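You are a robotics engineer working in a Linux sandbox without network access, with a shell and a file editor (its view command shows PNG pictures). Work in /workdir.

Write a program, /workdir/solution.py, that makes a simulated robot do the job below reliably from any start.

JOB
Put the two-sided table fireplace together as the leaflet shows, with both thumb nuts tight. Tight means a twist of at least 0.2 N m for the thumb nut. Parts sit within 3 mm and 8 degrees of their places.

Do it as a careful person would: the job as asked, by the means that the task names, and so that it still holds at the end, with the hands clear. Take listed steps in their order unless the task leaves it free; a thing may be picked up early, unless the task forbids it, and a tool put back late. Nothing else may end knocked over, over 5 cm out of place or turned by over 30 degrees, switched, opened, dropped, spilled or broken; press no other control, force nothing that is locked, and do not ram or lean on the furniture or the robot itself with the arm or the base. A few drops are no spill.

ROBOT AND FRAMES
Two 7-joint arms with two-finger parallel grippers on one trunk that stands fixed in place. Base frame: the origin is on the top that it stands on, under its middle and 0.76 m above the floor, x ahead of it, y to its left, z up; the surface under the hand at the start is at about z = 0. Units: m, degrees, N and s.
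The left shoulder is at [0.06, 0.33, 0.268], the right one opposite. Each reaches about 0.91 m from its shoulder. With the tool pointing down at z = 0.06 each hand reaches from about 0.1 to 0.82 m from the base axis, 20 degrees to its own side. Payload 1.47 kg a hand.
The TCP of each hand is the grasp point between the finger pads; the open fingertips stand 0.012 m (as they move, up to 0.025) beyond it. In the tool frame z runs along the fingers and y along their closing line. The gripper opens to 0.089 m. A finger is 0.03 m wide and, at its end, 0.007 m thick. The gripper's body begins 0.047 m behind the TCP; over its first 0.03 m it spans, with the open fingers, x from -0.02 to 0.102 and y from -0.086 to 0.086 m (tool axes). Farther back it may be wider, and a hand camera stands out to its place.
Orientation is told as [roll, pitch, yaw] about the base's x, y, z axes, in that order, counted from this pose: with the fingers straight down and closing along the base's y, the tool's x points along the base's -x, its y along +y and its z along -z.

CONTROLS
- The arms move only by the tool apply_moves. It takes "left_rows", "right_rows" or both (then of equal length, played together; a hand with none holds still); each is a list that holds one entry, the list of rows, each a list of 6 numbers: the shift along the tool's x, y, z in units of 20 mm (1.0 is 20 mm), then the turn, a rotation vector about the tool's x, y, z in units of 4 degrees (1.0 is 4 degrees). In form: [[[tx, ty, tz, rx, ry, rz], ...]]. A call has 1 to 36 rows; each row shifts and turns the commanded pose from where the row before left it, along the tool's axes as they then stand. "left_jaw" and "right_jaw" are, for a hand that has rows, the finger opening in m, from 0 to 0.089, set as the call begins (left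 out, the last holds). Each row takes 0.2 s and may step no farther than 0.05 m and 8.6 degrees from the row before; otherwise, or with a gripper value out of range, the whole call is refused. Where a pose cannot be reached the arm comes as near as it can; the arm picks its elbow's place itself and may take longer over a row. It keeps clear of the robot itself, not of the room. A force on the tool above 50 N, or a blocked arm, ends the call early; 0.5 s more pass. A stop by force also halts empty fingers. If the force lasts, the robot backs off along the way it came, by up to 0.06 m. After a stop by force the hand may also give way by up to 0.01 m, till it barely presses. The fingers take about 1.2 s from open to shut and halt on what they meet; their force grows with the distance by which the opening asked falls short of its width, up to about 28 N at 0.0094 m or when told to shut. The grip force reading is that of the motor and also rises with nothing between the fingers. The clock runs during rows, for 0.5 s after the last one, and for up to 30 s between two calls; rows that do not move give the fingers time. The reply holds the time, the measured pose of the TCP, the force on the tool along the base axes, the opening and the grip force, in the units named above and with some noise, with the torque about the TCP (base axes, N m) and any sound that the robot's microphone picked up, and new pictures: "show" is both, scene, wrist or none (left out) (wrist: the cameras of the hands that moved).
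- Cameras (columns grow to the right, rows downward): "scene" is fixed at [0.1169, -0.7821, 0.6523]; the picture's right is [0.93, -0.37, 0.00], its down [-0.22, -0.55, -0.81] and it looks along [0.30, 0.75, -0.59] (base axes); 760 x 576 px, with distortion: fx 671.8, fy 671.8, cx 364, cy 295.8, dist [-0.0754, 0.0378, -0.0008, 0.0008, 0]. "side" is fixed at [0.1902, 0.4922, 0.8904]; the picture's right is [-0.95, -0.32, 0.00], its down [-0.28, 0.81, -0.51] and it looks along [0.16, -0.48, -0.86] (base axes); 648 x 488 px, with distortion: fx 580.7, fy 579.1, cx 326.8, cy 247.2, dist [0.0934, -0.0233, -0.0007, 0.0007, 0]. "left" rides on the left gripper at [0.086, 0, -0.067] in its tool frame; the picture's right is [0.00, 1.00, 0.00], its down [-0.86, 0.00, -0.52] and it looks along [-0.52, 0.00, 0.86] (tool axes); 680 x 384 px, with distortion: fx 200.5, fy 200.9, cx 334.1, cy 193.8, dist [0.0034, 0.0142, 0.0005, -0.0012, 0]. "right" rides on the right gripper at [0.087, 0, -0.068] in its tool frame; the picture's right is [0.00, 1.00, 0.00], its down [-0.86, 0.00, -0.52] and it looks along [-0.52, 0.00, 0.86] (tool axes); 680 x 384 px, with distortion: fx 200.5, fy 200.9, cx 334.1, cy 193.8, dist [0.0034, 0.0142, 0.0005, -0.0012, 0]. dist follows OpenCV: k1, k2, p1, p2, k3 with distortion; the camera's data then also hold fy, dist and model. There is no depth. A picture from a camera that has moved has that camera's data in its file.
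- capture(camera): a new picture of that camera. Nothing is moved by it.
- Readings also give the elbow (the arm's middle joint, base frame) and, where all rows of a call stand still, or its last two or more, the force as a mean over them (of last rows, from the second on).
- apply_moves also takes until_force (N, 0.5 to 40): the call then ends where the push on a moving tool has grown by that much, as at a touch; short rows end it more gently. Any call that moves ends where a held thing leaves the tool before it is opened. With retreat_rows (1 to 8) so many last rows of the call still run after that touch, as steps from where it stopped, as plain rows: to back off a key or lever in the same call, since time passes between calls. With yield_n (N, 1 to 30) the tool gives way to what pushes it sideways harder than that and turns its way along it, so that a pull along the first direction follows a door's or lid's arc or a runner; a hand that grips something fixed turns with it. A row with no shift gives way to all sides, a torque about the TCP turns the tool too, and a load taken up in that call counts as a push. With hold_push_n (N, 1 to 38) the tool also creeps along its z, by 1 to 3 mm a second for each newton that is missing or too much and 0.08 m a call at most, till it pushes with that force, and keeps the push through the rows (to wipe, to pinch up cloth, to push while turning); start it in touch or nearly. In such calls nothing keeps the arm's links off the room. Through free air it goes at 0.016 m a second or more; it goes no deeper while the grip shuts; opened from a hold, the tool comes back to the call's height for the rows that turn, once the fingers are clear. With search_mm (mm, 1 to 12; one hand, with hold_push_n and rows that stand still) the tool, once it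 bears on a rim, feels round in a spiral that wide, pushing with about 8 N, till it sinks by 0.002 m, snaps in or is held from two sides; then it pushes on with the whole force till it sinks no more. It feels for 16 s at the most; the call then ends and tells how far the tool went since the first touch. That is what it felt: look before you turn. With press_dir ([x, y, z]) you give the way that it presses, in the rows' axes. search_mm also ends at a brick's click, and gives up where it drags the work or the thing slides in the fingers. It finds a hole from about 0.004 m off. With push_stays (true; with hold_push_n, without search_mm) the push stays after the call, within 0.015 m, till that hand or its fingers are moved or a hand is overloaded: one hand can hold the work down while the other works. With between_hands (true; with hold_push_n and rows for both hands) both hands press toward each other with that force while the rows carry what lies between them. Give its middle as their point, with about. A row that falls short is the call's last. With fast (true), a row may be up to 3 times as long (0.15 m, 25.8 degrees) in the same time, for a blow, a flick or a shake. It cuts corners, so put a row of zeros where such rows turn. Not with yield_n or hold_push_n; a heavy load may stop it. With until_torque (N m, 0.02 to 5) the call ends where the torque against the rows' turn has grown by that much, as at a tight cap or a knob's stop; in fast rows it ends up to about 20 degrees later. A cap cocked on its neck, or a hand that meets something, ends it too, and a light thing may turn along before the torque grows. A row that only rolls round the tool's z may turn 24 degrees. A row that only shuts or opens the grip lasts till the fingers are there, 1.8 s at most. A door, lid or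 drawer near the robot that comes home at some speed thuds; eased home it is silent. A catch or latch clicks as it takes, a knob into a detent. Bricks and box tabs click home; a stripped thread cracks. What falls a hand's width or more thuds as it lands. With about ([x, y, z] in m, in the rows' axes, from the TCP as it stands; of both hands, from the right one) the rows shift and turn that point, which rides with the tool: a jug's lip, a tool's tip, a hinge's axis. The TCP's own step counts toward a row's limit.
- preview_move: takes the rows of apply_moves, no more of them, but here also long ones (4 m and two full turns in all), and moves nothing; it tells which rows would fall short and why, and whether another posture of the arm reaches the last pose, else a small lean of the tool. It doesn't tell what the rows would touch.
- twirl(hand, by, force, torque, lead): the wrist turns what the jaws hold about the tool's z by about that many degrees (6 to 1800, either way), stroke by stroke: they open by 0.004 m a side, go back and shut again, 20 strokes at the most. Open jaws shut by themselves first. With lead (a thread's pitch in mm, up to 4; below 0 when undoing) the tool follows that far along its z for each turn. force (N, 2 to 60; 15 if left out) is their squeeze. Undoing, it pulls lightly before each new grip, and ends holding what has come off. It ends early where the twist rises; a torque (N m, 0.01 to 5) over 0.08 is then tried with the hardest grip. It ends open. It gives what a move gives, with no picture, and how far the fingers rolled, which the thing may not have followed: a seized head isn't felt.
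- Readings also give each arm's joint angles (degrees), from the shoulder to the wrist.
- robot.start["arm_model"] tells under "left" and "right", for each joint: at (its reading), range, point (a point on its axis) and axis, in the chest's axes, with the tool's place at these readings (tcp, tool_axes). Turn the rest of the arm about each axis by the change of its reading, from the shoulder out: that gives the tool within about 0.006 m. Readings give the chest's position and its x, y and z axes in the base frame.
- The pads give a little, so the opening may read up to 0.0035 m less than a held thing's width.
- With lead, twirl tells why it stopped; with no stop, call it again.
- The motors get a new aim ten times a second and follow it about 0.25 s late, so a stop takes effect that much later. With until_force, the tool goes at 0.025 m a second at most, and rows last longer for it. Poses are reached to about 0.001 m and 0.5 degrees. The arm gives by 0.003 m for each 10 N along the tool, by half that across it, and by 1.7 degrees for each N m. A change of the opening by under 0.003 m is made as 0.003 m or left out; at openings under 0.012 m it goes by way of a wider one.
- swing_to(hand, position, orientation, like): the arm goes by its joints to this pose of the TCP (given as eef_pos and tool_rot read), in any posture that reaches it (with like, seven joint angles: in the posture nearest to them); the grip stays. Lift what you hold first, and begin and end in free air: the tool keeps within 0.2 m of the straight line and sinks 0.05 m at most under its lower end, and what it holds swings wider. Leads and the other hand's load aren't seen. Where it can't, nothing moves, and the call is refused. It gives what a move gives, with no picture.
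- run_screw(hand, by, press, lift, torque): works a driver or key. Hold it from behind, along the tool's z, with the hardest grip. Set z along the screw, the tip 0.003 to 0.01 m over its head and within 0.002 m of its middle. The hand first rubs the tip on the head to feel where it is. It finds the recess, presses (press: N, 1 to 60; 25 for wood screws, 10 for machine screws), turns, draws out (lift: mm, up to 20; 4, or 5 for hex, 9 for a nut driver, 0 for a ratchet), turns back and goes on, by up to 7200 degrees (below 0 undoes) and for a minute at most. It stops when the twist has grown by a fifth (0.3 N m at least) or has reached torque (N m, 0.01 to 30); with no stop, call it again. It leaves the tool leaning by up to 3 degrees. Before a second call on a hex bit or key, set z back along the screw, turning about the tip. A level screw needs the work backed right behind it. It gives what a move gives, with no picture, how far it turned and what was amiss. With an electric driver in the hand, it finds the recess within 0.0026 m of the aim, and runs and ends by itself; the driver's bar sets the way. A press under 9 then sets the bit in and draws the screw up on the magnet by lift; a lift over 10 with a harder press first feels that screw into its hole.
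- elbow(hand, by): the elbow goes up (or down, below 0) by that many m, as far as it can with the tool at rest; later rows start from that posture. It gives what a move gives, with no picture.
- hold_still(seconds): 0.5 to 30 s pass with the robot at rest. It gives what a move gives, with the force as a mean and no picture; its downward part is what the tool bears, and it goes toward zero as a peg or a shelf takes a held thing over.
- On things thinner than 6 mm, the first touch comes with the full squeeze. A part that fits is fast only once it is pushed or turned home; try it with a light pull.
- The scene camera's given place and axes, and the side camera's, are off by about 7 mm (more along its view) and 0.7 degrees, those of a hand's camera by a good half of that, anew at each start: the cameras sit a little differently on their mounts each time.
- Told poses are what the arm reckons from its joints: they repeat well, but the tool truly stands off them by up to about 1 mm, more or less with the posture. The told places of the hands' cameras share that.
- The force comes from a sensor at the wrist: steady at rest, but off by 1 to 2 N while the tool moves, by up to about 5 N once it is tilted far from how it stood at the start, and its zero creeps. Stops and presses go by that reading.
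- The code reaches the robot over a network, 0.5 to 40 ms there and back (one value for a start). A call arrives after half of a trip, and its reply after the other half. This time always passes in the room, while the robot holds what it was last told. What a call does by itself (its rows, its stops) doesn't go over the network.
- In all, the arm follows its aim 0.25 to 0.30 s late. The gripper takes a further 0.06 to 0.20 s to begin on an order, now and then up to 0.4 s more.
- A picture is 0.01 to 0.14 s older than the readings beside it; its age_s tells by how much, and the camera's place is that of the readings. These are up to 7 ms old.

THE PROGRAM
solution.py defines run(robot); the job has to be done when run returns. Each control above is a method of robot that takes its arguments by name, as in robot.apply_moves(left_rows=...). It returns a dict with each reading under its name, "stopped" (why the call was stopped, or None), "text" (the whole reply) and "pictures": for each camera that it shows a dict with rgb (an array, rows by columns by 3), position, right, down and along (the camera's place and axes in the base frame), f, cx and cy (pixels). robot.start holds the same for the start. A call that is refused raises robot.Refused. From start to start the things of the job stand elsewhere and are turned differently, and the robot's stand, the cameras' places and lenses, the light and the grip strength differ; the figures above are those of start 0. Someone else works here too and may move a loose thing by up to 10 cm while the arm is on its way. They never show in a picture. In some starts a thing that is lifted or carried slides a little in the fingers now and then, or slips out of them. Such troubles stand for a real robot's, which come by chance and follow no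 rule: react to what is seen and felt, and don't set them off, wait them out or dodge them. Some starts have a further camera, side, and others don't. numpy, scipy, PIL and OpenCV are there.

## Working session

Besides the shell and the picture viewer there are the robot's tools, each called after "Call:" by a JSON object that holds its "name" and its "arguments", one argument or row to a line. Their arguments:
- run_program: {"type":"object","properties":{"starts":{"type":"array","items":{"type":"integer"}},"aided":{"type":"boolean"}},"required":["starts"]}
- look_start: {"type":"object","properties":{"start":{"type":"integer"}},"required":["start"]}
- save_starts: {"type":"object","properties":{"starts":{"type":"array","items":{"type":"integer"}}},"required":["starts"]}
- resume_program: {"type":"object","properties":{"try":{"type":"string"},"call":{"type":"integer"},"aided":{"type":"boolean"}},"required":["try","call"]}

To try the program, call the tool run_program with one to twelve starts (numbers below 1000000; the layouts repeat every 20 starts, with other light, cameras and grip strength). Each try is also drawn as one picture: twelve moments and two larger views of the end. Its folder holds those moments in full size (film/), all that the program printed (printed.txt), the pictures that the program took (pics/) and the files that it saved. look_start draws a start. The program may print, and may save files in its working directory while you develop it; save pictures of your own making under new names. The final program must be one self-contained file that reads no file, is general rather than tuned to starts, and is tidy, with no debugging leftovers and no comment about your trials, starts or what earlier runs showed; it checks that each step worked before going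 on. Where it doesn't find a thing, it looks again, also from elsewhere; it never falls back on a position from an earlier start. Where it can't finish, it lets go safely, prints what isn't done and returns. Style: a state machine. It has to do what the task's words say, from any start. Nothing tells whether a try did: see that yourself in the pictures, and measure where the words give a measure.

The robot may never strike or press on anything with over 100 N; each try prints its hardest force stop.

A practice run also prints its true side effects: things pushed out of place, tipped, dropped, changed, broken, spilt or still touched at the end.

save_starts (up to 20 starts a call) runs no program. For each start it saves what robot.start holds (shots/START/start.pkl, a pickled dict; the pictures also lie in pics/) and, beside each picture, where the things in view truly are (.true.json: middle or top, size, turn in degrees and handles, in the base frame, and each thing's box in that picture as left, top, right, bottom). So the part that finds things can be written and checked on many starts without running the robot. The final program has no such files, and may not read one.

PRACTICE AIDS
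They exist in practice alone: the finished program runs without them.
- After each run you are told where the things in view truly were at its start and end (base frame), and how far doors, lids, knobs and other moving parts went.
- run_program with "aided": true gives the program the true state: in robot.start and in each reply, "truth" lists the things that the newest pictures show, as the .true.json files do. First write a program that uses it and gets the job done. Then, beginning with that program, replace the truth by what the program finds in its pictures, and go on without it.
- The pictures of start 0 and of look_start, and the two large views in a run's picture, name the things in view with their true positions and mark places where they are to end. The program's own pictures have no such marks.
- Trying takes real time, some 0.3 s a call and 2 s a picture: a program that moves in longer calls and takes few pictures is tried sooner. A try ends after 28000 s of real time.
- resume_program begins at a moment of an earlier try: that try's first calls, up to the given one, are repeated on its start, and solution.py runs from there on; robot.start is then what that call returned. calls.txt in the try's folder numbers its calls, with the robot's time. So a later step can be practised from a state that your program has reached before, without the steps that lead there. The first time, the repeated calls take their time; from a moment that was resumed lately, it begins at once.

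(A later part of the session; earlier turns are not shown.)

```bash
cd /workdir && ls && wc -l src/*.py && cat build.sh
```

```text
__pycache__
build.sh
dl.py
dv.py
kin.py
lg.py
mont.py
o1.py
o2.py
pics
runs
shapefit.py
shots
solution.py
src
start0
t1.py
t10.py
t11.py
t12.py
t13.py
t14.py
t15.py
t16.py
t17.py
t18.py
t19.py
t2.py
t20.py
t21.py
t22.py
t23.py
t24.py
t25.py
t26.py
t27.py
t28.py
t29.py
t3.py
t30.py
t31.py
t32.py
t33.py
t34.py
t35.py
t36.py
t4.py
t5.py
t6.py
t7.py
t8.py
t9.py
truth.py
v
x_near.py
x_nut.py
x_probe.py
x_rec.py
x_run.py
x_survey.py
   92 src/a_geometry.py
  288 src/b_shapes.py
  362 src/c_vision.py
  184 src/d_arm.py
  160 src/e_plan.py
  504 src/f_job.py
    2 src/g_run.py
 1592 total
#!/bin/bash
cd /workdir; cat src/[a-w]_*.py "$@" > solution.py; python3 -m py_compile solution.py && wc -l solution.py
```

```bash
cd /workdir && cat src/a_geometry.py src/b_shapes.py
```

```text
"""Put the two-sided table fireplace together as its leaflet shows.

Everything is found with the hand cameras, by fitting edge models of the parts to their pictures.
A state machine takes each part through: choose, pick, align, insert, release and verify.
Lengths are in metres, angles in degrees, poses are 4 x 4 matrices in the base frame.
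"""
import itertools
from collections import Counter, namedtuple

import cv2
import numpy as np
from scipy.spatial.transform import Rotation

# ---------------------------------------------------------------------------------------------
# Poses
# ---------------------------------------------------------------------------------------------

X, Y, Z = np.eye(3)
DOWN = np.diag([-1.0, 1.0, -1.0, 1.0])
inv = np.linalg.inv


def pose(position=(0, 0, 0), rotvec=(0, 0, 0)):
    result = np.eye(4)
    result[:3, :3] = cv2.Rodrigues(np.radians(np.asarray(rotvec, float)))[0]
    result[:3, 3] = position
    return result


def shift(x=0.0, y=0.0, z=0.0):
    return pose((x, y, z))


def turn(x=0.0, y=0.0, z=0.0):
    return pose(rotvec=(x, y, z))


def rotvec_of(frame):
    return Rotation.from_matrix(frame[:3, :3]).as_rotvec(degrees=True)


def yaw_of(frame):
    return np.degrees(np.arctan2(frame[1, 0], frame[0, 0]))


def lean_of(frame):
    return np.degrees(np.arccos(np.clip(frame[2, 2], -1, 1)))


def upright(frame, z=None):
    """The same place and yaw, standing level."""
    return pose((frame[0, 3], frame[1, 3], frame[2, 3] if z is None else z), (0, 0, yaw_of(frame)))


def at_height(frame, z):
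    return shift(z=z - frame[2, 3]) @ frame


def apply(frame, points):
    return np.asarray(points) @ frame[:3, :3].T + frame[:3, 3]


def unit(vectors):
    return vectors / (np.linalg.norm(vectors, axis=-1, keepdims=True) + 1e-12)


def wrap(angle, period=360.0):
    return (angle + period / 2) % period - period / 2


def distance(a, b):
    return np.linalg.norm(a[:3, 3] - b[:3, 3])


def box_gap(points, boxes):
    """Signed distance from each point to the nearest of some boxes, given as (low, high) corners."""
    over = np.maximum(boxes[:, 0] - points[:, None], points[:, None] - boxes[:, 1])
    return (np.linalg.norm(np.maximum(over, 0), axis=2) + np.minimum(over.max(2), 0)).min(1)


def hidden_by(points, eye, boxes):
    """Which points have one of the boxes between them and the eye."""
    ray = (eye - points)[:, None] + 1e-12
    near, far = (boxes[:, 0] - points[:, None]) / ray, (boxes[:, 1] - points[:, None]) / ray
    enter, leave = np.minimum(near, far).max(2), np.maximum(near, far).min(2)
    return (np.maximum(enter, 0) < np.minimum(leave, 1)).any(1)


def grown(boxes, margin):
    return boxes + np.array([-margin, margin])[:, None]


# ---------------------------------------------------------------------------------------------
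# The parts. Each has its origin under its middle and its x along its length.
# ---------------------------------------------------------------------------------------------

TRAY_FLOOR = 0.005
PLINTH_TOP = 0.036
POST_X = 0.1
POST_TOP = 0.1425
STUD_TOP = 0.155
POCKET_FLOOR = 0.021
SLOT_Y = 0.04
SLOT_FLOOR = 0.021
BLOCK_HEIGHT = 0.036
BURNER_TOP = 0.03
PIN_X = 0.024
PIN_TOP = 0.06
LOG_HEIGHT = 0.018
PANE_HEIGHT = 0.121
RACK_HEIGHT = 0.018
HOOD_PLATE = 0.004
HOOD_HEIGHT = 0.048
NUT_HEIGHT = 0.016
THREAD_PITCH = 0.001

Edges = namedtuple("Edges", "point tangent dark length")


def span(half, count):
    return np.linspace(-half, half, count)


def patch(xs, ys, zs):
    return np.array(list(itertools.product(xs, ys, zs)))


def rectangle(half_x, half_y, z, x=0.0, y=0.0):
    return np.array([(x + a * half_x, y + b * half_y, z) for a, b in ((1, 1), (-1, 1), (-1, -1), (1, -1))])


def circle(radius, z, x=0.0, count=12):
    angle = np.arange(count) * 2 * np.pi / count
    reach = radius / np.cos(np.pi / count)
    return np.stack([x + reach * np.cos(angle), reach * np.sin(angle), np.full(count, z)], 1)


def sides(corners):
    return zip(corners, np.roll(corners, -1, 0))


class Shape:
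    """The edges by which a thing is seen, and the boxes by which it hides and blocks others."""

    def __init__(self, plane, period=180, spacing=0.003, bevel=0.0):
        self.plane, self.period, self.spacing, self.bevel = plane, period, spacing, bevel
        self.samples = np.zeros((0, 18))
        self.boxes = np.zeros((0, 2, 3))
        self.solid = np.zeros((0, 3))
        self.rods = []
        self.skin = self.colour = None

    def paint(self, skin, light, warmth):
        """Points of plain surface, and the range of their log brightness and log red to blue against the plinth."""
        self.skin, self.colour = skin, np.array([light, warmth])

    def line(self, a, b, faces=(Z, Z), dark=(0, 0, 0), weight=1.0, rim=False, key=False):
        """An edge between two faces. A rim shows only as outline; key edges lead the search."""
        a, b = np.asarray(a, float), np.asarray(b, float)
        length = np.linalg.norm(b - a)
        count = max(1, round(length / self.spacing))
        rest = np.concatenate([unit(b - a), *faces, dark, [weight * length / count, rim, key]])
        points = a + np.outer((np.arange(count) + 0.5) / count, b - a)
        self.samples = np.vstack([self.samples, np.hstack([points, np.tile(rest, (count, 1))])])

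    def hole(self, corners, weight=1.0, dark=1, key=True):
        for a, b in sides(corners):
            self.line(a, b, dark=dark * unit(np.cross(Z, b - a)), weight=weight, key=key)

    def prism(self, corners, height, weight=1.0, foot=0.5, dark=0, rim=False, key=False):
        """An upright prism below the given top corners."""
        outward = [unit(np.cross(b - a, Z)) for a, b in sides(corners)]
        for i, (a, b) in enumerate(sides(corners)):
            inside = -dark * outward[i]
            self.line(a, b, (Z, outward[i]), inside, weight, rim, key)
            if foot:
                self.line(a - height * Z, b - height * Z, (-Z, outward[i]), inside, foot * weight, True)
            if len(corners) == 4:
                self.line(a, a - height * Z, (outward[i - 1], outward[i]), weight=0.7 * weight, rim=True)

    def stress_ends(self, factor):
        """Let the short edges across a long thing count more: they alone tell where it is lengthwise."""
        self.samples[np.abs(self.samples[:, 4]) > 0.99, 15] *= factor

    def box(self, half_x, half_y, low, high, x=0.0):
        corners = np.array([(x - half_x, -half_y, low), (x + half_x, half_y, high)])
        points = patch(*(np.linspace(a, b, int((b - a) / 0.006) + 2) for a, b in corners.T))
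        self.solid = np.vstack([self.solid, points[box_gap(points, corners[None]) > -1e-6]])
        self.boxes = np.vstack([self.boxes, [corners]])

    def rod(self, x, radius, low, high, weight=1.0):
        self.rods.append((x, radius, low, high, weight))

    def edges(self, eye):
        """The edges that face an eye, in the shape's own frame."""
        s = self.samples
        sight = unit(eye - s[:, :3])
        first, second = (sight * s[:, 6:9]).sum(1), (sight * s[:, 9:12]).sum(1)
        shown = np.where(s[:, 16] > 0, first * second < 0, np.maximum(first, second) > 0.1)
        bend, middle = (s[:, 6:9] * s[:, 9:12]).sum(1)[:, None], s[:, 6:9] + s[:, 9:12]
        crease = (np.minimum(first, second) > 0)[:, None] & (bend < 0.99)
        outward = unit(np.cross(s[:, 3:6], sight))
        outward = np.where(crease, unit(middle), outward * np.sign((outward * middle).sum(1))[:, None])
        points = s[:, :3] + self.bevel * (bend < 0.99) * (outward - middle / (1 + bend))
        rows = [np.hstack([points, s[:, 3:6], s[:, 12:15] * ~crease, s[:, 15:16]])[shown]]
        for x, radius, low, high, weight in self.rods:
            across = unit(np.cross(eye - x * X, Z))
            heights = np.arange(low, high, 0.002)
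            for side in (radius, -radius):
                points = x * X + side * across + np.outer(heights, Z)
                rows.append(np.hstack([points, np.tile([*Z, 0, 0, 0, 0.002 * weight], (len(heights), 1))]))
        rows = np.vstack(rows)
        rows = rows[~hidden_by(rows[:, :3] + 0.003 * unit(eye - rows[:, :3]), eye, grown(self.boxes, -0.0003))]
        return Edges(rows[:, :3], rows[:, 3:6], rows[:, 6:9], rows[:, 9])


def plinth_shape():
    shape = Shape(PLINTH_TOP, spacing=0.004)
    shape.prism(rectangle(0.13, 0.06, PLINTH_TOP), PLINTH_TOP, weight=0.6, foot=0, key=True)
    shape.box(0.13, 0.06, 0, PLINTH_TOP)
    shape.paint(patch(span(0.12, 9), (-0.052, -0.028, 0.028, 0.052), [PLINTH_TOP]), (-0.6, 0.6), (-0.3, 0.3))
    shape.hole(rectangle(0.056, 0.018, PLINTH_TOP), weight=0.6)
    for side in (1, -1):
        shape.hole(rectangle(0.071, 0.003, PLINTH_TOP, y=side * SLOT_Y))
        shape.prism(rectangle(0.0058, 0.0058, POST_TOP, side * POST_X), POST_TOP - PLINTH_TOP - 0.01, foot=0)
        shape.box(0.0058, 0.0058, PLINTH_TOP, POST_TOP, side * POST_X)
        shape.rod(side * POST_X, 0.003, POST_TOP + 0.003, STUD_TOP - 0.002)
        shape.hole(circle(0.0025, STUD_TOP - 0.0003, side * POST_X), weight=2, dark=0, key=False)
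        shape.box(0.002, 0.002, POST_TOP, STUD_TOP, side * POST_X)
    return shape


def rack_shape():
    shape = Shape(RACK_HEIGHT)
    shape.box(0.08, 0.018, 0, RACK_HEIGHT)
    return shape


def block_shape(light, warmth):
    shape = Shape(BLOCK_HEIGHT, bevel=0.0008)
    shape.prism(rectangle(0.028, 0.02, BLOCK_HEIGHT), BLOCK_HEIGHT, key=True)
    shape.hole(rectangle(0.0067, 0.0067, BLOCK_HEIGHT), weight=3)
    shape.box(0.028, 0.02, 0, BLOCK_HEIGHT)
    shape.paint(patch((-0.022, -0.014, 0.014, 0.022), span(0.014, 3), [BLOCK_HEIGHT]), light, warmth)
    return shape


def burner_shape():
    shape = Shape(BURNER_TOP, bevel=0.0006)
    shape.prism(rectangle(0.055, 0.017, BURNER_TOP), BURNER_TOP, foot=0.3, key=True)
    shape.box(0.055, 0.017, 0, BURNER_TOP)
    shape.paint(patch(span(0.048, 7), span(0.008, 3), [BURNER_TOP]), (-0.6, 1.0), (-0.1, 0.25))
    for side in (1, -1):
        shape.hole(rectangle(0.0464, 0.001, BURNER_TOP, y=side * 0.0136))
        shape.rod(side * PIN_X, 0.0025, BURNER_TOP + 0.003, PIN_TOP - 0.002)
        shape.box(0.0015, 0.0015, BURNER_TOP, PIN_TOP, side * PIN_X)
    return shape


def log_shape(half, dark, light, warmth):
    shape = Shape(LOG_HEIGHT - 0.003, bevel=0.0008)
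    upper = np.array([(0, 0.0101, 0.0042), (0, 0.0061, 0.009), (0, -0.0061, 0.009), (0, -0.0101, 0.0042)])
    ring = np.vstack([upper, -upper]) + LOG_HEIGHT / 2 * Z
    outward = [unit(np.cross(b - a, X)) for a, b in sides(ring)]
    for i, (a, b) in enumerate(sides(ring)):
        inside = -dark * unit(outward[i - 1] + outward[i])
        shape.line(a - half * X, a + half * X, (outward[i - 1], outward[i]), inside, rim=True, key=i in (0, 3))
        for end in (X, -X):
            shape.line(a + half * end, b + half * end, (outward[i], end), weight=1.5, key=i < 3)
    for side in (1, -1):
        shape.hole(circle(0.0031, LOG_HEIGHT, side * PIN_X), weight=4)
    shape.box(half, 0.005, 0, LOG_HEIGHT)
    shape.box(half, 0.0098, 0.0045, 0.0135)
    shape.paint(patch((0.005 - half, -0.014, -0.005, 0.005, 0.014, half - 0.005), span(0.003, 3), [LOG_HEIGHT]),
                light, warmth)
    return shape


def pane_shape():
    shape = Shape(PANE_HEIGHT - 0.003, bevel=0.001)
    shape.prism(rectangle(0.07, 0.0032, PANE_HEIGHT), 0.0085, foot=1, dark=1, rim=True, key=True)
    shape.stress_ends(10)
    shape.box(0.07, 0.003, PANE_HEIGHT - 0.0085, PANE_HEIGHT)
    shape.box(0.07, 0.002, 0, PANE_HEIGHT - 0.0085)
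    shape.paint(patch(span(0.065, 14), [0], [PANE_HEIGHT - 0.001]), (-1.1, -0.35), (-0.1, 0.1))
    return shape


def hood_shape():
    shape = Shape(HOOD_PLATE, spacing=0.004)
    shape.prism(rectangle(0.122, 0.047, HOOD_PLATE), HOOD_PLATE, weight=0.7, foot=1, dark=1, rim=True, key=True)
    shape.prism(rectangle(0.017, 0.017, HOOD_HEIGHT), 0.02, weight=1.5, foot=0)
    shape.hole(rectangle(0.0575, 0.0414, HOOD_PLATE), dark=0)
    shape.box(0.122, 0.047, 0, HOOD_PLATE)
    shape.box(0.036, 0.029, 0, 0.016)
    shape.box(0.017, 0.017, 0, HOOD_HEIGHT)
    shape.paint(patch(span(0.114, 8), span(0.038, 4), [HOOD_PLATE]), (-1.0, -0.3), (-0.12, 0.02))
    for side in (1, -1):
        shape.hole(circle(0.0035, HOOD_PLATE, side * POST_X), dark=0, key=False)
    return shape


def nut_shape():
    shape = Shape(NUT_HEIGHT, period=0)
    shape.prism(circle(0.013, NUT_HEIGHT - 0.001, count=24), 0.0093, rim=True, key=True)
    shape.hole(circle(0.0035, NUT_HEIGHT), weight=3)
    shape.rod(0, 0.0132, 0.007, NUT_HEIGHT - 0.001)
    shape.box(0.009, 0.009, 0, NUT_HEIGHT)
    shape.solid = np.vstack([circle(0.0128, z) for z in span(0.008, 4) + NUT_HEIGHT / 2] + [shape.solid])
    shape.paint(circle(0.008, NUT_HEIGHT), (-0.6, 0.6), (0.6, 1.3))
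    return shape


def fingers_shape():
    """The outline of the fully opened fingers as the hand's camera sees it, in the tool frame."""
    shape = Shape(0, spacing=0.0015)
    outline = (((0.0129, 0.0475, 0.01215), (0.0129, 0.052, 0.01215), -Z),
               ((0.0089, 0.04535, 0.01135), (-0.0121, 0.04535, 0.01135), Y),
               ((-0.0141, 0.0445, 0.0088), (-0.0141, 0.0445, -0.0182), Y),
               ((0.0139, 0.053, 0.0088), (0.0139, 0.053, -0.0052), -Y),
               ((0.0139, 0.0542, -0.0112), (0.0139, 0.0542, -0.0242), -Y))
    for side, line in itertools.product((1, -1), outline):
        a, b, dark = np.array(line) * (1, side, 1)
        shape.line(a, b, (-Z, -Z), dark)
    return shape


SHAPES = {
    "fingers": fingers_shape(),
    "plinth": plinth_shape(),
    "rack": rack_shape(),
    "burner": burner_shape(),
    "brown log": log_shape(0.05, 1, (-1.1, -0.4), (0.15, 0.4)),
    "white log": log_shape(0.038, 0, (0.1, 0.6), (-0.02, 0.11)),
    "sandstone block": block_shape((-0.3, 0.55), (0.24, 0.48)),
    "slate block": block_shape((-0.7, 0.1), (-0.2, -0.03)),
    "glass pane": pane_shape(),
    "hood": hood_shape(),
    "thumb nut": nut_shape(),
}


class Thing:
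    def __init__(self, kind, frame):
        self.kind, self.shape, self.pose = kind, SHAPES[kind], frame

    @property
    def solid(self):
        return apply(self.pose, self.shape.solid)

    def gap(self, other):
        return box_gap(apply(inv(self.pose), other.solid), self.shape.boxes).min()

    def overlaps(self, other):
        return distance(self.pose, other.pose) < 0.01 or min(self.gap(other), other.gap(self)) < -0.0028

    def crowds(self, other):
        return min(self.gap(other), other.gap(self)) < 0.025

    def resembles(self, other):
        return self.kind == other.kind and distance(self.pose, other.pose) < 0.008


def tip_depth(opening):
    """How far the fingertips stand beyond the TCP: the fingers swing on parallel links."""
    return np.sqrt(0.055 ** 2 - (opening / 2 - 0.009) ** 2) - 0.0302


def hand_boxes(opening):
    """The gripper with its camera, in the tool frame."""
    tip, pad = tip_depth(opening), opening / 2
    boxes = [((-0.023, -0.05, -0.06), (0.023, 0.05, -0.047)), ((-0.029, -0.052, -0.085), (0.029, 0.052, -0.06)),
             ((-0.04, -0.052, -0.2), (0.04, 0.052, -0.085)), ((-0.06, -0.03, -0.125), (-0.03, 0.03, -0.08)),
             ((0.078, -0.02, -0.1), (0.11, 0.02, -0.062)), ((0.035, -0.008, -0.13), (0.08, 0.008, -0.092))]
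    for thick, back, front in ((0.008, 0.012, 0), (0.011, 0.038, 0.012), (0.024, 0.05, 0.038), (0.042, 0.1, 0.05)):
        boxes.append(((-0.016, pad, tip - back), (0.016, pad + thick, tip - front)))
        boxes.append(((-0.016, -pad - thick, tip - back), (0.016, -pad, tip - front)))
    return np.array(boxes)
```

```bash
cd /workdir && cat src/c_vision.py
```

```text
# ---------------------------------------------------------------------------------------------
# Seeing
# ---------------------------------------------------------------------------------------------

SURE = 0.42
CAMERA_MOUNT = shift(0.0865, 0, -0.068) @ turn(z=90) @ turn(x=-31.16)

Match = namedtuple("Match", "point pixel normal weight found")


class Optics:
    """What is learnt about a hand camera: its pose on the tool, and how it shows the grey plinth."""

    def __init__(self):
        self.mount, self.grey = CAMERA_MOUNT, np.full(3, 120.0)


class View:
    """One picture of a hand camera."""

    def __init__(self, picture, tool, opening, optics):
        self.tool, self.opening, self.optics = tool, opening, optics
        self.focal = np.array([picture["f"], picture.get("fy", picture["f"])])
        self.centre = np.array([picture["cx"], picture["cy"]])
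        self.lens = np.asarray(picture.get("dist", np.zeros(5)), float)
        self.rgb = cv2.GaussianBlur(picture["rgb"].astype(np.float32), (0, 0), 0.6)
        self.size = np.array(self.rgb.shape[1::-1])
        self.slopes = [cv2.Scharr(self.rgb, -1, 1 - i, i, scale=1 / 32) for i in (0, 1)]

    @property
    def camera(self):
        return self.tool @ self.optics.mount

    def project(self, points):
        local = apply(inv(self.camera), points)
        depth = np.maximum(local[..., 2], 1e-3)
        x, y = np.clip(local[..., 0] / depth, -3, 3), np.clip(local[..., 1] / depth, -3, 3)
        k1, k2, p1, p2, k3 = self.lens
        r = x * x + y * y
        scale = 1 + r * (k1 + r * (k2 + r * k3))
        bent = [x * scale + 2 * p1 * x * y + p2 * (r + 2 * x * x), y * scale + p1 * (r + 2 * y * y) + 2 * p2 * x * y]
        return np.stack(bent, -1) * self.focal + self.centre

    def clear(self, points, blockers=()):
        """Which points are in the picture, with neither the hand nor a blocker before them."""
        pixels = self.project(points)
        eye = self.camera[:3, 3]
        shown = ((pixels > 4) & (pixels < self.size - 5)).all(1)
        hand = hand_boxes(self.opening)
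        solids = [(self.tool, grown(hand[hand[:, 0, 0] < 0], 0.0015))]
        solids += [(thing.pose, grown(thing.shape.boxes, 0.001)) for thing in blockers]
        lifted = points + 0.003 * unit(eye - points)
        for frame, boxes in solids:
            back = inv(frame)
            local, source = apply(back, lifted), apply(back, eye)
            behind = hidden_by(local, source, np.array([[boxes[:, 0].min(0), boxes[:, 1].max(0)]]))
            if behind.any():
                shown[behind] &= ~hidden_by(local[behind], source, boxes)
        return shown

    def colours(self, points):
        return sample(self.rgb, self.project(points)[None])[0]

    def likeness(self, shape, colours):
        """How well colours suit a shape, from 0 to 1."""
        tone = np.log((colours + 1) / self.optics.grey)
        values = np.stack([tone.mean(-1), tone[..., 0] - tone[..., 2]], -1)
        excess = np.maximum(np.maximum(shape.colour[:, 0] - values, values - shape.colour[:, 1]), 0)
        return np.exp(-((excess / (0.2, 0.06)) ** 2).sum(-1))

    def edges(self, thing, others):
        """The visible edges of a thing: points, their pixels, image directions, dark sides and weights."""
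        edges = thing.shape.edges(apply(inv(thing.pose), self.camera[:3, 3]))
        shown = self.clear(apply(thing.pose, edges.point), [other for other in others if other is not thing])
        shown |= thing.kind == "fingers"
        point, tangent, dark, length = (field[shown] for field in edges)
        pixel = self.project(apply(thing.pose, point))
        along = (self.project(apply(thing.pose, point + 1e-4 * tangent)) - pixel) / 1e-4
        normal = unit(along)[:, ::-1] * (1, -1)
        side = np.sign(((self.project(apply(thing.pose, point + 1e-4 * dark)) - pixel) * normal).sum(1))
        return point, pixel, normal, side, length * np.linalg.norm(along, axis=1)

    def contrast(self, pixels, normal, side):
        """How clear an edge lies at pixels (edge points by tries by 2), from 0 to 1, and its raw slope."""
        tangent = normal[:, None, ::-1] * (1, -1)
        du, dv = (sum(sample(s, pixels + k * tangent) for k in (-1, 0, 1)) / 3 for s in self.slopes)
        nu, nv = normal[:, 0, None, None], normal[:, 1, None, None]
        across, along = du * nu + dv * nv, dv * nu - du * nv
        slope = np.sqrt((across ** 2).mean(2))
        strength = np.maximum(slope ** 2 - 2 * (along ** 2).mean(2), 0)
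        strength *= across.sum(2) * side[:, None] <= 0
        floor = 0.8 + 0.012 * sample(self.rgb, pixels).mean(2)
        return strength / (strength + floor ** 2), slope

    def match(self, thing, others, reach):
        """For each visible edge point, the nearest clear edge of the picture within reach (pixels)."""
        point, pixel, normal, side, weight = self.edges(thing, others)
        if not len(point):
            return Match(point, pixel, normal, weight, weight)
        steps = np.arange(-np.ceil(reach) - 1, np.ceil(reach) + 1.1, 0.5)
        clear, slope = self.contrast(pixel[:, None] + normal[:, None] * steps[:, None], normal, side)
        peak = (slope[:, 2:-2] > slope[:, 1:-3]) & (slope[:, 2:-2] >= slope[:, 3:-1])
        worth = peak * clear[:, 2:-2] * slope[:, 2:-2] ** 0.3 * np.exp(-(steps[2:-2] / reach) ** 2)
        rows, best = np.arange(len(point)), worth.argmax(1) + 2
        before, top, after = (slope[rows, best + k] for k in (-2, 0, 2))
        offset = steps[best] + np.clip(0.5 * (before - after) / np.minimum(before - 2 * top + after, -1e-6), -0.5, 0.5)
        found = clear[rows, best] * (worth.max(1) > 0)
        return Match(point, pixel + normal * offset[:, None], normal, weight, found)

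    def misses(self, thing, match):
        return ((self.project(apply(thing.pose, match.point)) - match.pixel) * match.normal).sum(1)


def sample(image, pixels):
    pixels = pixels.astype(np.float32)
    return cv2.remap(image, pixels[..., 0], pixels[..., 1], cv2.INTER_LINEAR, borderMode=cv2.BORDER_REPLICATE)


def support(thing, views, others=()):
    """The share of a thing's visible edges that the pictures bear out, and their length in pixels."""
    borne = total = 0.0
    for view in views:
        match = view.match(thing, others, 1.5)
        borne += (match.weight * match.found * np.exp(-(view.misses(thing, match) / 1.2) ** 2)).sum()
        total += match.weight.sum()
    return borne / (total + 10), total


def tint(thing, views, others=()):
    """How well the colour of a thing's visible surface suits its kind, from 0 to 1."""
    skin, marks = apply(thing.pose, thing.shape.skin), []
    for view in views:
        shown = view.clear(skin, [other for other in others if other is not thing])
        if shown.sum() > 3:
            marks.append(view.likeness(thing.shape, np.median(view.colours(skin[shown]), 0)))
    return np.mean(marks) if marks else 0.5


def merit(thing, views, others=()):
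    """How surely the pictures show a thing at its pose, from 0 to 1."""
    return support(thing, views, others)[0] * (0.4 + 0.6 * tint(thing, views, others))


def linearise(view, thing, match, reach):
    """Weighted misses of a match, and their change with a step of the thing and of the camera."""
    points = apply(thing.pose, match.point)
    pixels = view.project(points)
    push = np.stack([((view.project(points + 1e-5 * axis) - pixels) * match.normal).sum(1) for axis in (X, Y, Z)], 1)
    push /= 1e-5
    miss = ((pixels - match.pixel) * match.normal).sum(1)
    weight = np.sqrt(match.weight * match.found / (1 + (miss / (0.3 * reach)) ** 2) ** 2)

    def change(frame):
        moment = np.radians(np.cross(points - frame[:3, 3], push))
        return np.hstack([push @ frame[:3, :3], moment @ frame[:3, :3]]) * weight[:, None]

    return miss * weight, change(thing.pose), -change(view.camera)


def departure(start, frame):
    step = inv(start) @ frame
    return np.concatenate([step[:3, 3], rotvec_of(step)])


def fit(thing, views, others, slack, reaches=(3, 2, 1.5, 1.5), prior=None):
    """Move a thing onto its edges. The slack is how far it may leave the prior: x, y, z and turns."""
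    prior = thing.pose if prior is None else prior
    stiffness = 1 / np.asarray(slack, float) ** 2
    for reach in reaches:
        matches = [(view, view.match(thing, others, reach)) for view in views]
        for _ in range(2):
            normal, right = np.diag(stiffness), stiffness * departure(prior, thing.pose)
            for view, match in matches:
                miss, change, _ = linearise(view, thing, match, reach)
                normal, right = normal + change.T @ change, right + change.T @ miss
            step = -np.linalg.solve(normal, right)
            thing.pose = thing.pose @ pose(step[:3], step[3:])


def nudge(thing, view, others, reach, depth=0.0, swing=0.0):
    """Try a thing at small steps along its x and y, along the line of sight and in yaw; leave it where it fits best."""
    point, pixel, normal, side, weight = view.edges(thing, others)
    if len(point) < 10:
        return
    keep = slice(None, None, 1 + len(point) // 200)
    sight = apply(inv(thing.pose), view.camera[:3, 3]) - thing.shape.plane * Z
    fine = 1.2 * np.linalg.norm(sight) / view.focal[0]
    radius = np.linalg.norm(point[:, :2], axis=1).max()
    halves = *np.broadcast_to(reach, 2), depth
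    steps = fine, fine, fine * np.linalg.norm(sight) / radius
    offsets = patch(*map(comb, halves, steps)) @ np.array([X, Y, unit(sight)])
    best = []
    for yaw in comb(swing, np.degrees(fine / radius)):
        points = apply(turn(z=yaw), point[keep])[:, None] + offsets
        clear, slope = view.contrast(view.project(apply(thing.pose, points)), normal[keep], side[keep])
        marks = weight[keep] @ (clear * np.minimum(slope, 20) ** 0.3)
        best.append((marks.max(), yaw, *offsets[marks.argmax()]))
    _, yaw, *offset = max(best)
    thing.pose = thing.pose @ pose(offset, (0, 0, yaw))


def comb(half, step):
    return span(half, 2 * min(int(np.ceil(half / step)), 30) + 1)


def refind(thing, views, others, slack):
    """Fit a thing that is about at its pose: from there, from what each picture suggests, and along its length."""
    others, best = [other for other in others if other is not thing], 0
    for view, reach, swing in [(None, 0, 0)] + [(view, 0.006, 3) for view in views] + [(views[-1], (0.025, 0), 0)]:
        seen = Thing(thing.kind, thing.pose)
        if view:
            nudge(seen, view, others, reach, swing=swing)
        fit(seen, views, others, slack)
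        mark = support(seen, views, others)[0]
        if mark > best + 0.02:
            best, thing.pose = mark, seen.pose
    return best


def fit_held(kind, view, hold):
    """The support and the pose of a part in the hand, allowing for a slide or a swing between the pads."""
    axes, best, frame = np.abs(hold[:3, :3]), 0, None
    for swing, reach in ((0, 0.002), (0, 0.005), *itertools.product((0, 4, -4, 8, -8, 13, -13), [0.015])):
        seen = Thing(kind, view.tool @ turn(y=swing) @ inv(hold))
        nudge(seen, view, (), axes[:2, :2] @ (reach, 0.0005), reach - 0.002)
        fit(seen, [view], (), np.kron(np.eye(2), axes) @ IN_HAND)
        mark = support(seen, [view])[0]
        if mark > best + 0.03 + 3 * reach:
            best, frame = mark, seen.pose
        if best > 0.75:
            break
    return best, frame


IN_HAND = (0.003, 0.001, 0.0015, 0.05, 1.0, 0.5)
LEVEL = (0.02, 0.02, 0.00002, 0.01, 0.01, 20)
RESTING = (0.02, 0.02, 0.002, 0.01, 0.01, 20)
FREE = (0.02, 0.02, 0.01, 1.0, 1.0, 20)


def candidates(view, kind, floor, count):
    """Likely level poses of a kind of thing: its key edges, matched over a top view of the picture."""
    shape = SHAPES[kind]
    keys = shape.samples[shape.samples[:, 17] > 0]
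    radius = np.linalg.norm(keys[:, :2], axis=1).max()
    cell = 0.003 if radius > 0.1 else 0.0015
    eye, height = view.camera[:3, 3], floor + shape.plane
    reach = 1.2 * (eye[2] - height)
    middle = eye[:2] + 0.35 * reach * unit(view.camera[:2, 2])
    xs, ys = (np.arange(c - reach, c + reach, cell) for c in middle)
    ground = np.stack([*np.meshgrid(xs, ys), np.full((len(ys), len(xs)), height)], -1)
    colours = sample(view.rgb, view.project(ground))
    top = np.log(colours + 25)
    coarse = ground[::4, ::4]
    shown = view.clear(coarse.reshape(-1, 3)).reshape(coarse.shape[:2]).astype(np.float32)
    shown = cv2.resize(shown, top.shape[1::-1], interpolation=cv2.INTER_NEAREST)
    dx, dy = (cv2.Scharr(top, -1, 1 - i, i, scale=1 / 32) for i in (0, 1))
    scale = shown / ((dx ** 2 + dy ** 2).mean(2) + 0.02 ** 2)
    maps = [(dx ** 2 - dy ** 2).mean(2) * scale, 2 * (dx * dy).mean(2) * scale]
    maps += [-d.mean(2) * np.sqrt(scale) for d in (dx, dy)]
    maps = cv2.GaussianBlur(np.stack(maps, -1), (0, 0), 0.8)
    half = int(radius / cell) + 2
    suits = view.likeness(shape, cv2.GaussianBlur(colours, (0, 0), 1)).astype(np.float32)
    maps, suits = (cv2.copyMakeBorder(m, half, half, half, half, cv2.BORDER_CONSTANT) for m in (maps, suits))
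    lengthwise = np.abs(keys[:, 3]) > 0.99
    weight = keys[:, 15] / np.sqrt(np.where(lengthwise, keys[lengthwise, 15].sum(), keys[~lengthwise, 15].sum()))
    yaws = np.arange(0, max(shape.period, 1), np.degrees(2.2 * cell / radius))
    scores = []
    for yaw in yaws:
        spin = turn(z=yaw)
        column, row = np.round(apply(spin, keys[:, :3])[:, :2] / cell).astype(int).T + half
        (tx, ty), dark = apply(spin, keys[:, 3:6])[:, :2].T, apply(spin, keys[:, 12:15])[:, :2]
        plain = ~dark.any(1)
        pattern = np.zeros((2 * half + 1, 2 * half + 1, 4), np.float32)
        values = np.column_stack([plain * (ty ** 2 - tx ** 2), plain * -2 * tx * ty, dark])
        np.add.at(pattern, (row, column), values * weight[:, None] / weight.sum())
        column, row = np.round(apply(spin, shape.skin)[:, :2] / cell).astype(int).T + half
        skin = np.zeros(pattern.shape[:2], np.float32)
        np.add.at(skin, (row, column), 1 / len(row))
        painted = cv2.matchTemplate(suits, skin, cv2.TM_CCORR)
        scores.append(cv2.matchTemplate(maps, pattern, cv2.TM_CCORR) * (0.2 + 0.8 * painted ** 2))
    best, which = np.max(scores, 0), np.argmax(scores, 0)
    rows, columns = np.nonzero((best >= cv2.dilate(best, np.ones((13, 13)))) & (best > 0.12))
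    order = np.argsort(-best[rows, columns])[:count]
    return [pose((xs[c], ys[r], floor), (0, 0, yaws[which[r, c]])) for r, c in zip(rows[order], columns[order])]


def guesses(kind, views, others, count, hints):
    """Things of a kind that some pictures of one place may show, each with the pictures."""
    found = []
    for frame in hints + [frame for view in views for frame in candidates(view, kind, TRAY_FLOOR, count)]:
        thing = Thing(kind, frame)
        if not any(distance(frame, other.pose) < 0.003 for other, _ in found):
            fit(thing, views, others, RESTING, (4, 3, 2, 1.5))
            found.append((thing, views))
    return found


def pick_out(found, wanted, others):
    """The best guesses that do not overlap, up to the wanted number of each kind."""
    chosen, wanted = [], Counter(wanted)
    while True:
        known = others + chosen
        found = [(thing, views) for thing, views in found
                 if wanted[thing.kind] and not any(thing.overlaps(other) for other in known)]
        marks = [merit(thing, views, known) for thing, views in found]
        if not marks or max(marks) < SURE:
            return chosen
        best, views = found[np.argmax(marks)]
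        fit(best, views, known, RESTING)
        chosen.append(best)
        wanted[best.kind] -= 1
        found = [guess for guess, mark in zip(found, marks) if mark > SURE / 2 and guess[0] is not best]


def spot_plinth(view, frames):
    """The best fit of the plinth to one picture from some rough poses, with its support."""
    fits = []
    for frame in frames:
        seen = Thing("plinth", frame)
        nudge(seen, view, (), 0.005, 0.018, 1.5)
        fit(seen, [view], (), FREE, (3, 3, 2, 2, 1.5))
        fits.append((support(seen, [view])[0], seen))
    return max(fits, key=lambda guess: guess[0], default=(0, None))


def calibrate(views, plinth):
    """Find a camera's optics, and the plinth, from several pictures of the plinth and the open fingers."""
    optics = views[0].optics
    slack = np.concatenate([(0.02, 0.02, 0.001, 0.1, 0.1, 20), [0.01] * 3, [1] * 3] + [[0.0002] * 3 + [0.04] * 3] * len(views))
    for stage in range(4):
        matches = []
        for view in views:
            frames = [plinth.pose] if stage else candidates(view, "plinth", 0, 3)
            frames = [f @ turn(z=180 * (f[:3, 0] @ plinth.pose[:3, 0] < 0)) for f in frames]
            mark, seen = spot_plinth(view, frames)
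            if mark < 0.55:
                return False
            fingers = Thing("fingers", view.tool)
            matches.append((view.match(seen, (), 1.5), fingers, view.match(fingers, (), 5 - stage)))
            if not stage:
                plinth.pose = upright(seen.pose, 0)
        for width in (60, 20, 6, 3, 2):
            normal, right = np.diag(1 / slack ** 2), np.zeros(len(slack))
            right[:6] = departure(upright(plinth.pose, 0), plinth.pose) / slack[:6] ** 2
            for i, (view, (match, fingers, outline)) in enumerate(zip(views, matches)):
                miss, by_thing, by_camera = linearise(view, plinth, match, width)
                change = np.zeros((len(miss), len(slack)))
                change[:, :6], change[:, 6:12], change[:, 12 + 6 * i:18 + 6 * i] = by_thing, by_camera, by_camera
                normal, right = normal + change.T @ change, right + change.T @ miss
                if stage:
                    miss, _, by_camera = linearise(view, fingers, outline, width)
                    normal[6:12, 6:12] += by_camera.T @ by_camera
                    right[6:12] += by_camera.T @ miss
            step = -np.linalg.solve(normal, right)
            plinth.pose = plinth.pose @ pose(step[:3], step[3:6])
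            optics.mount = optics.mount @ pose(step[6:9], step[9:12])
    plinth.pose = upright(plinth.pose, 0)
    optics.grey = np.median(np.vstack([view.colours(apply(plinth.pose, plinth.shape.skin)) for view in views]), 0)
    return min(support(plinth, [view])[0] for view in views) > 0.55
```

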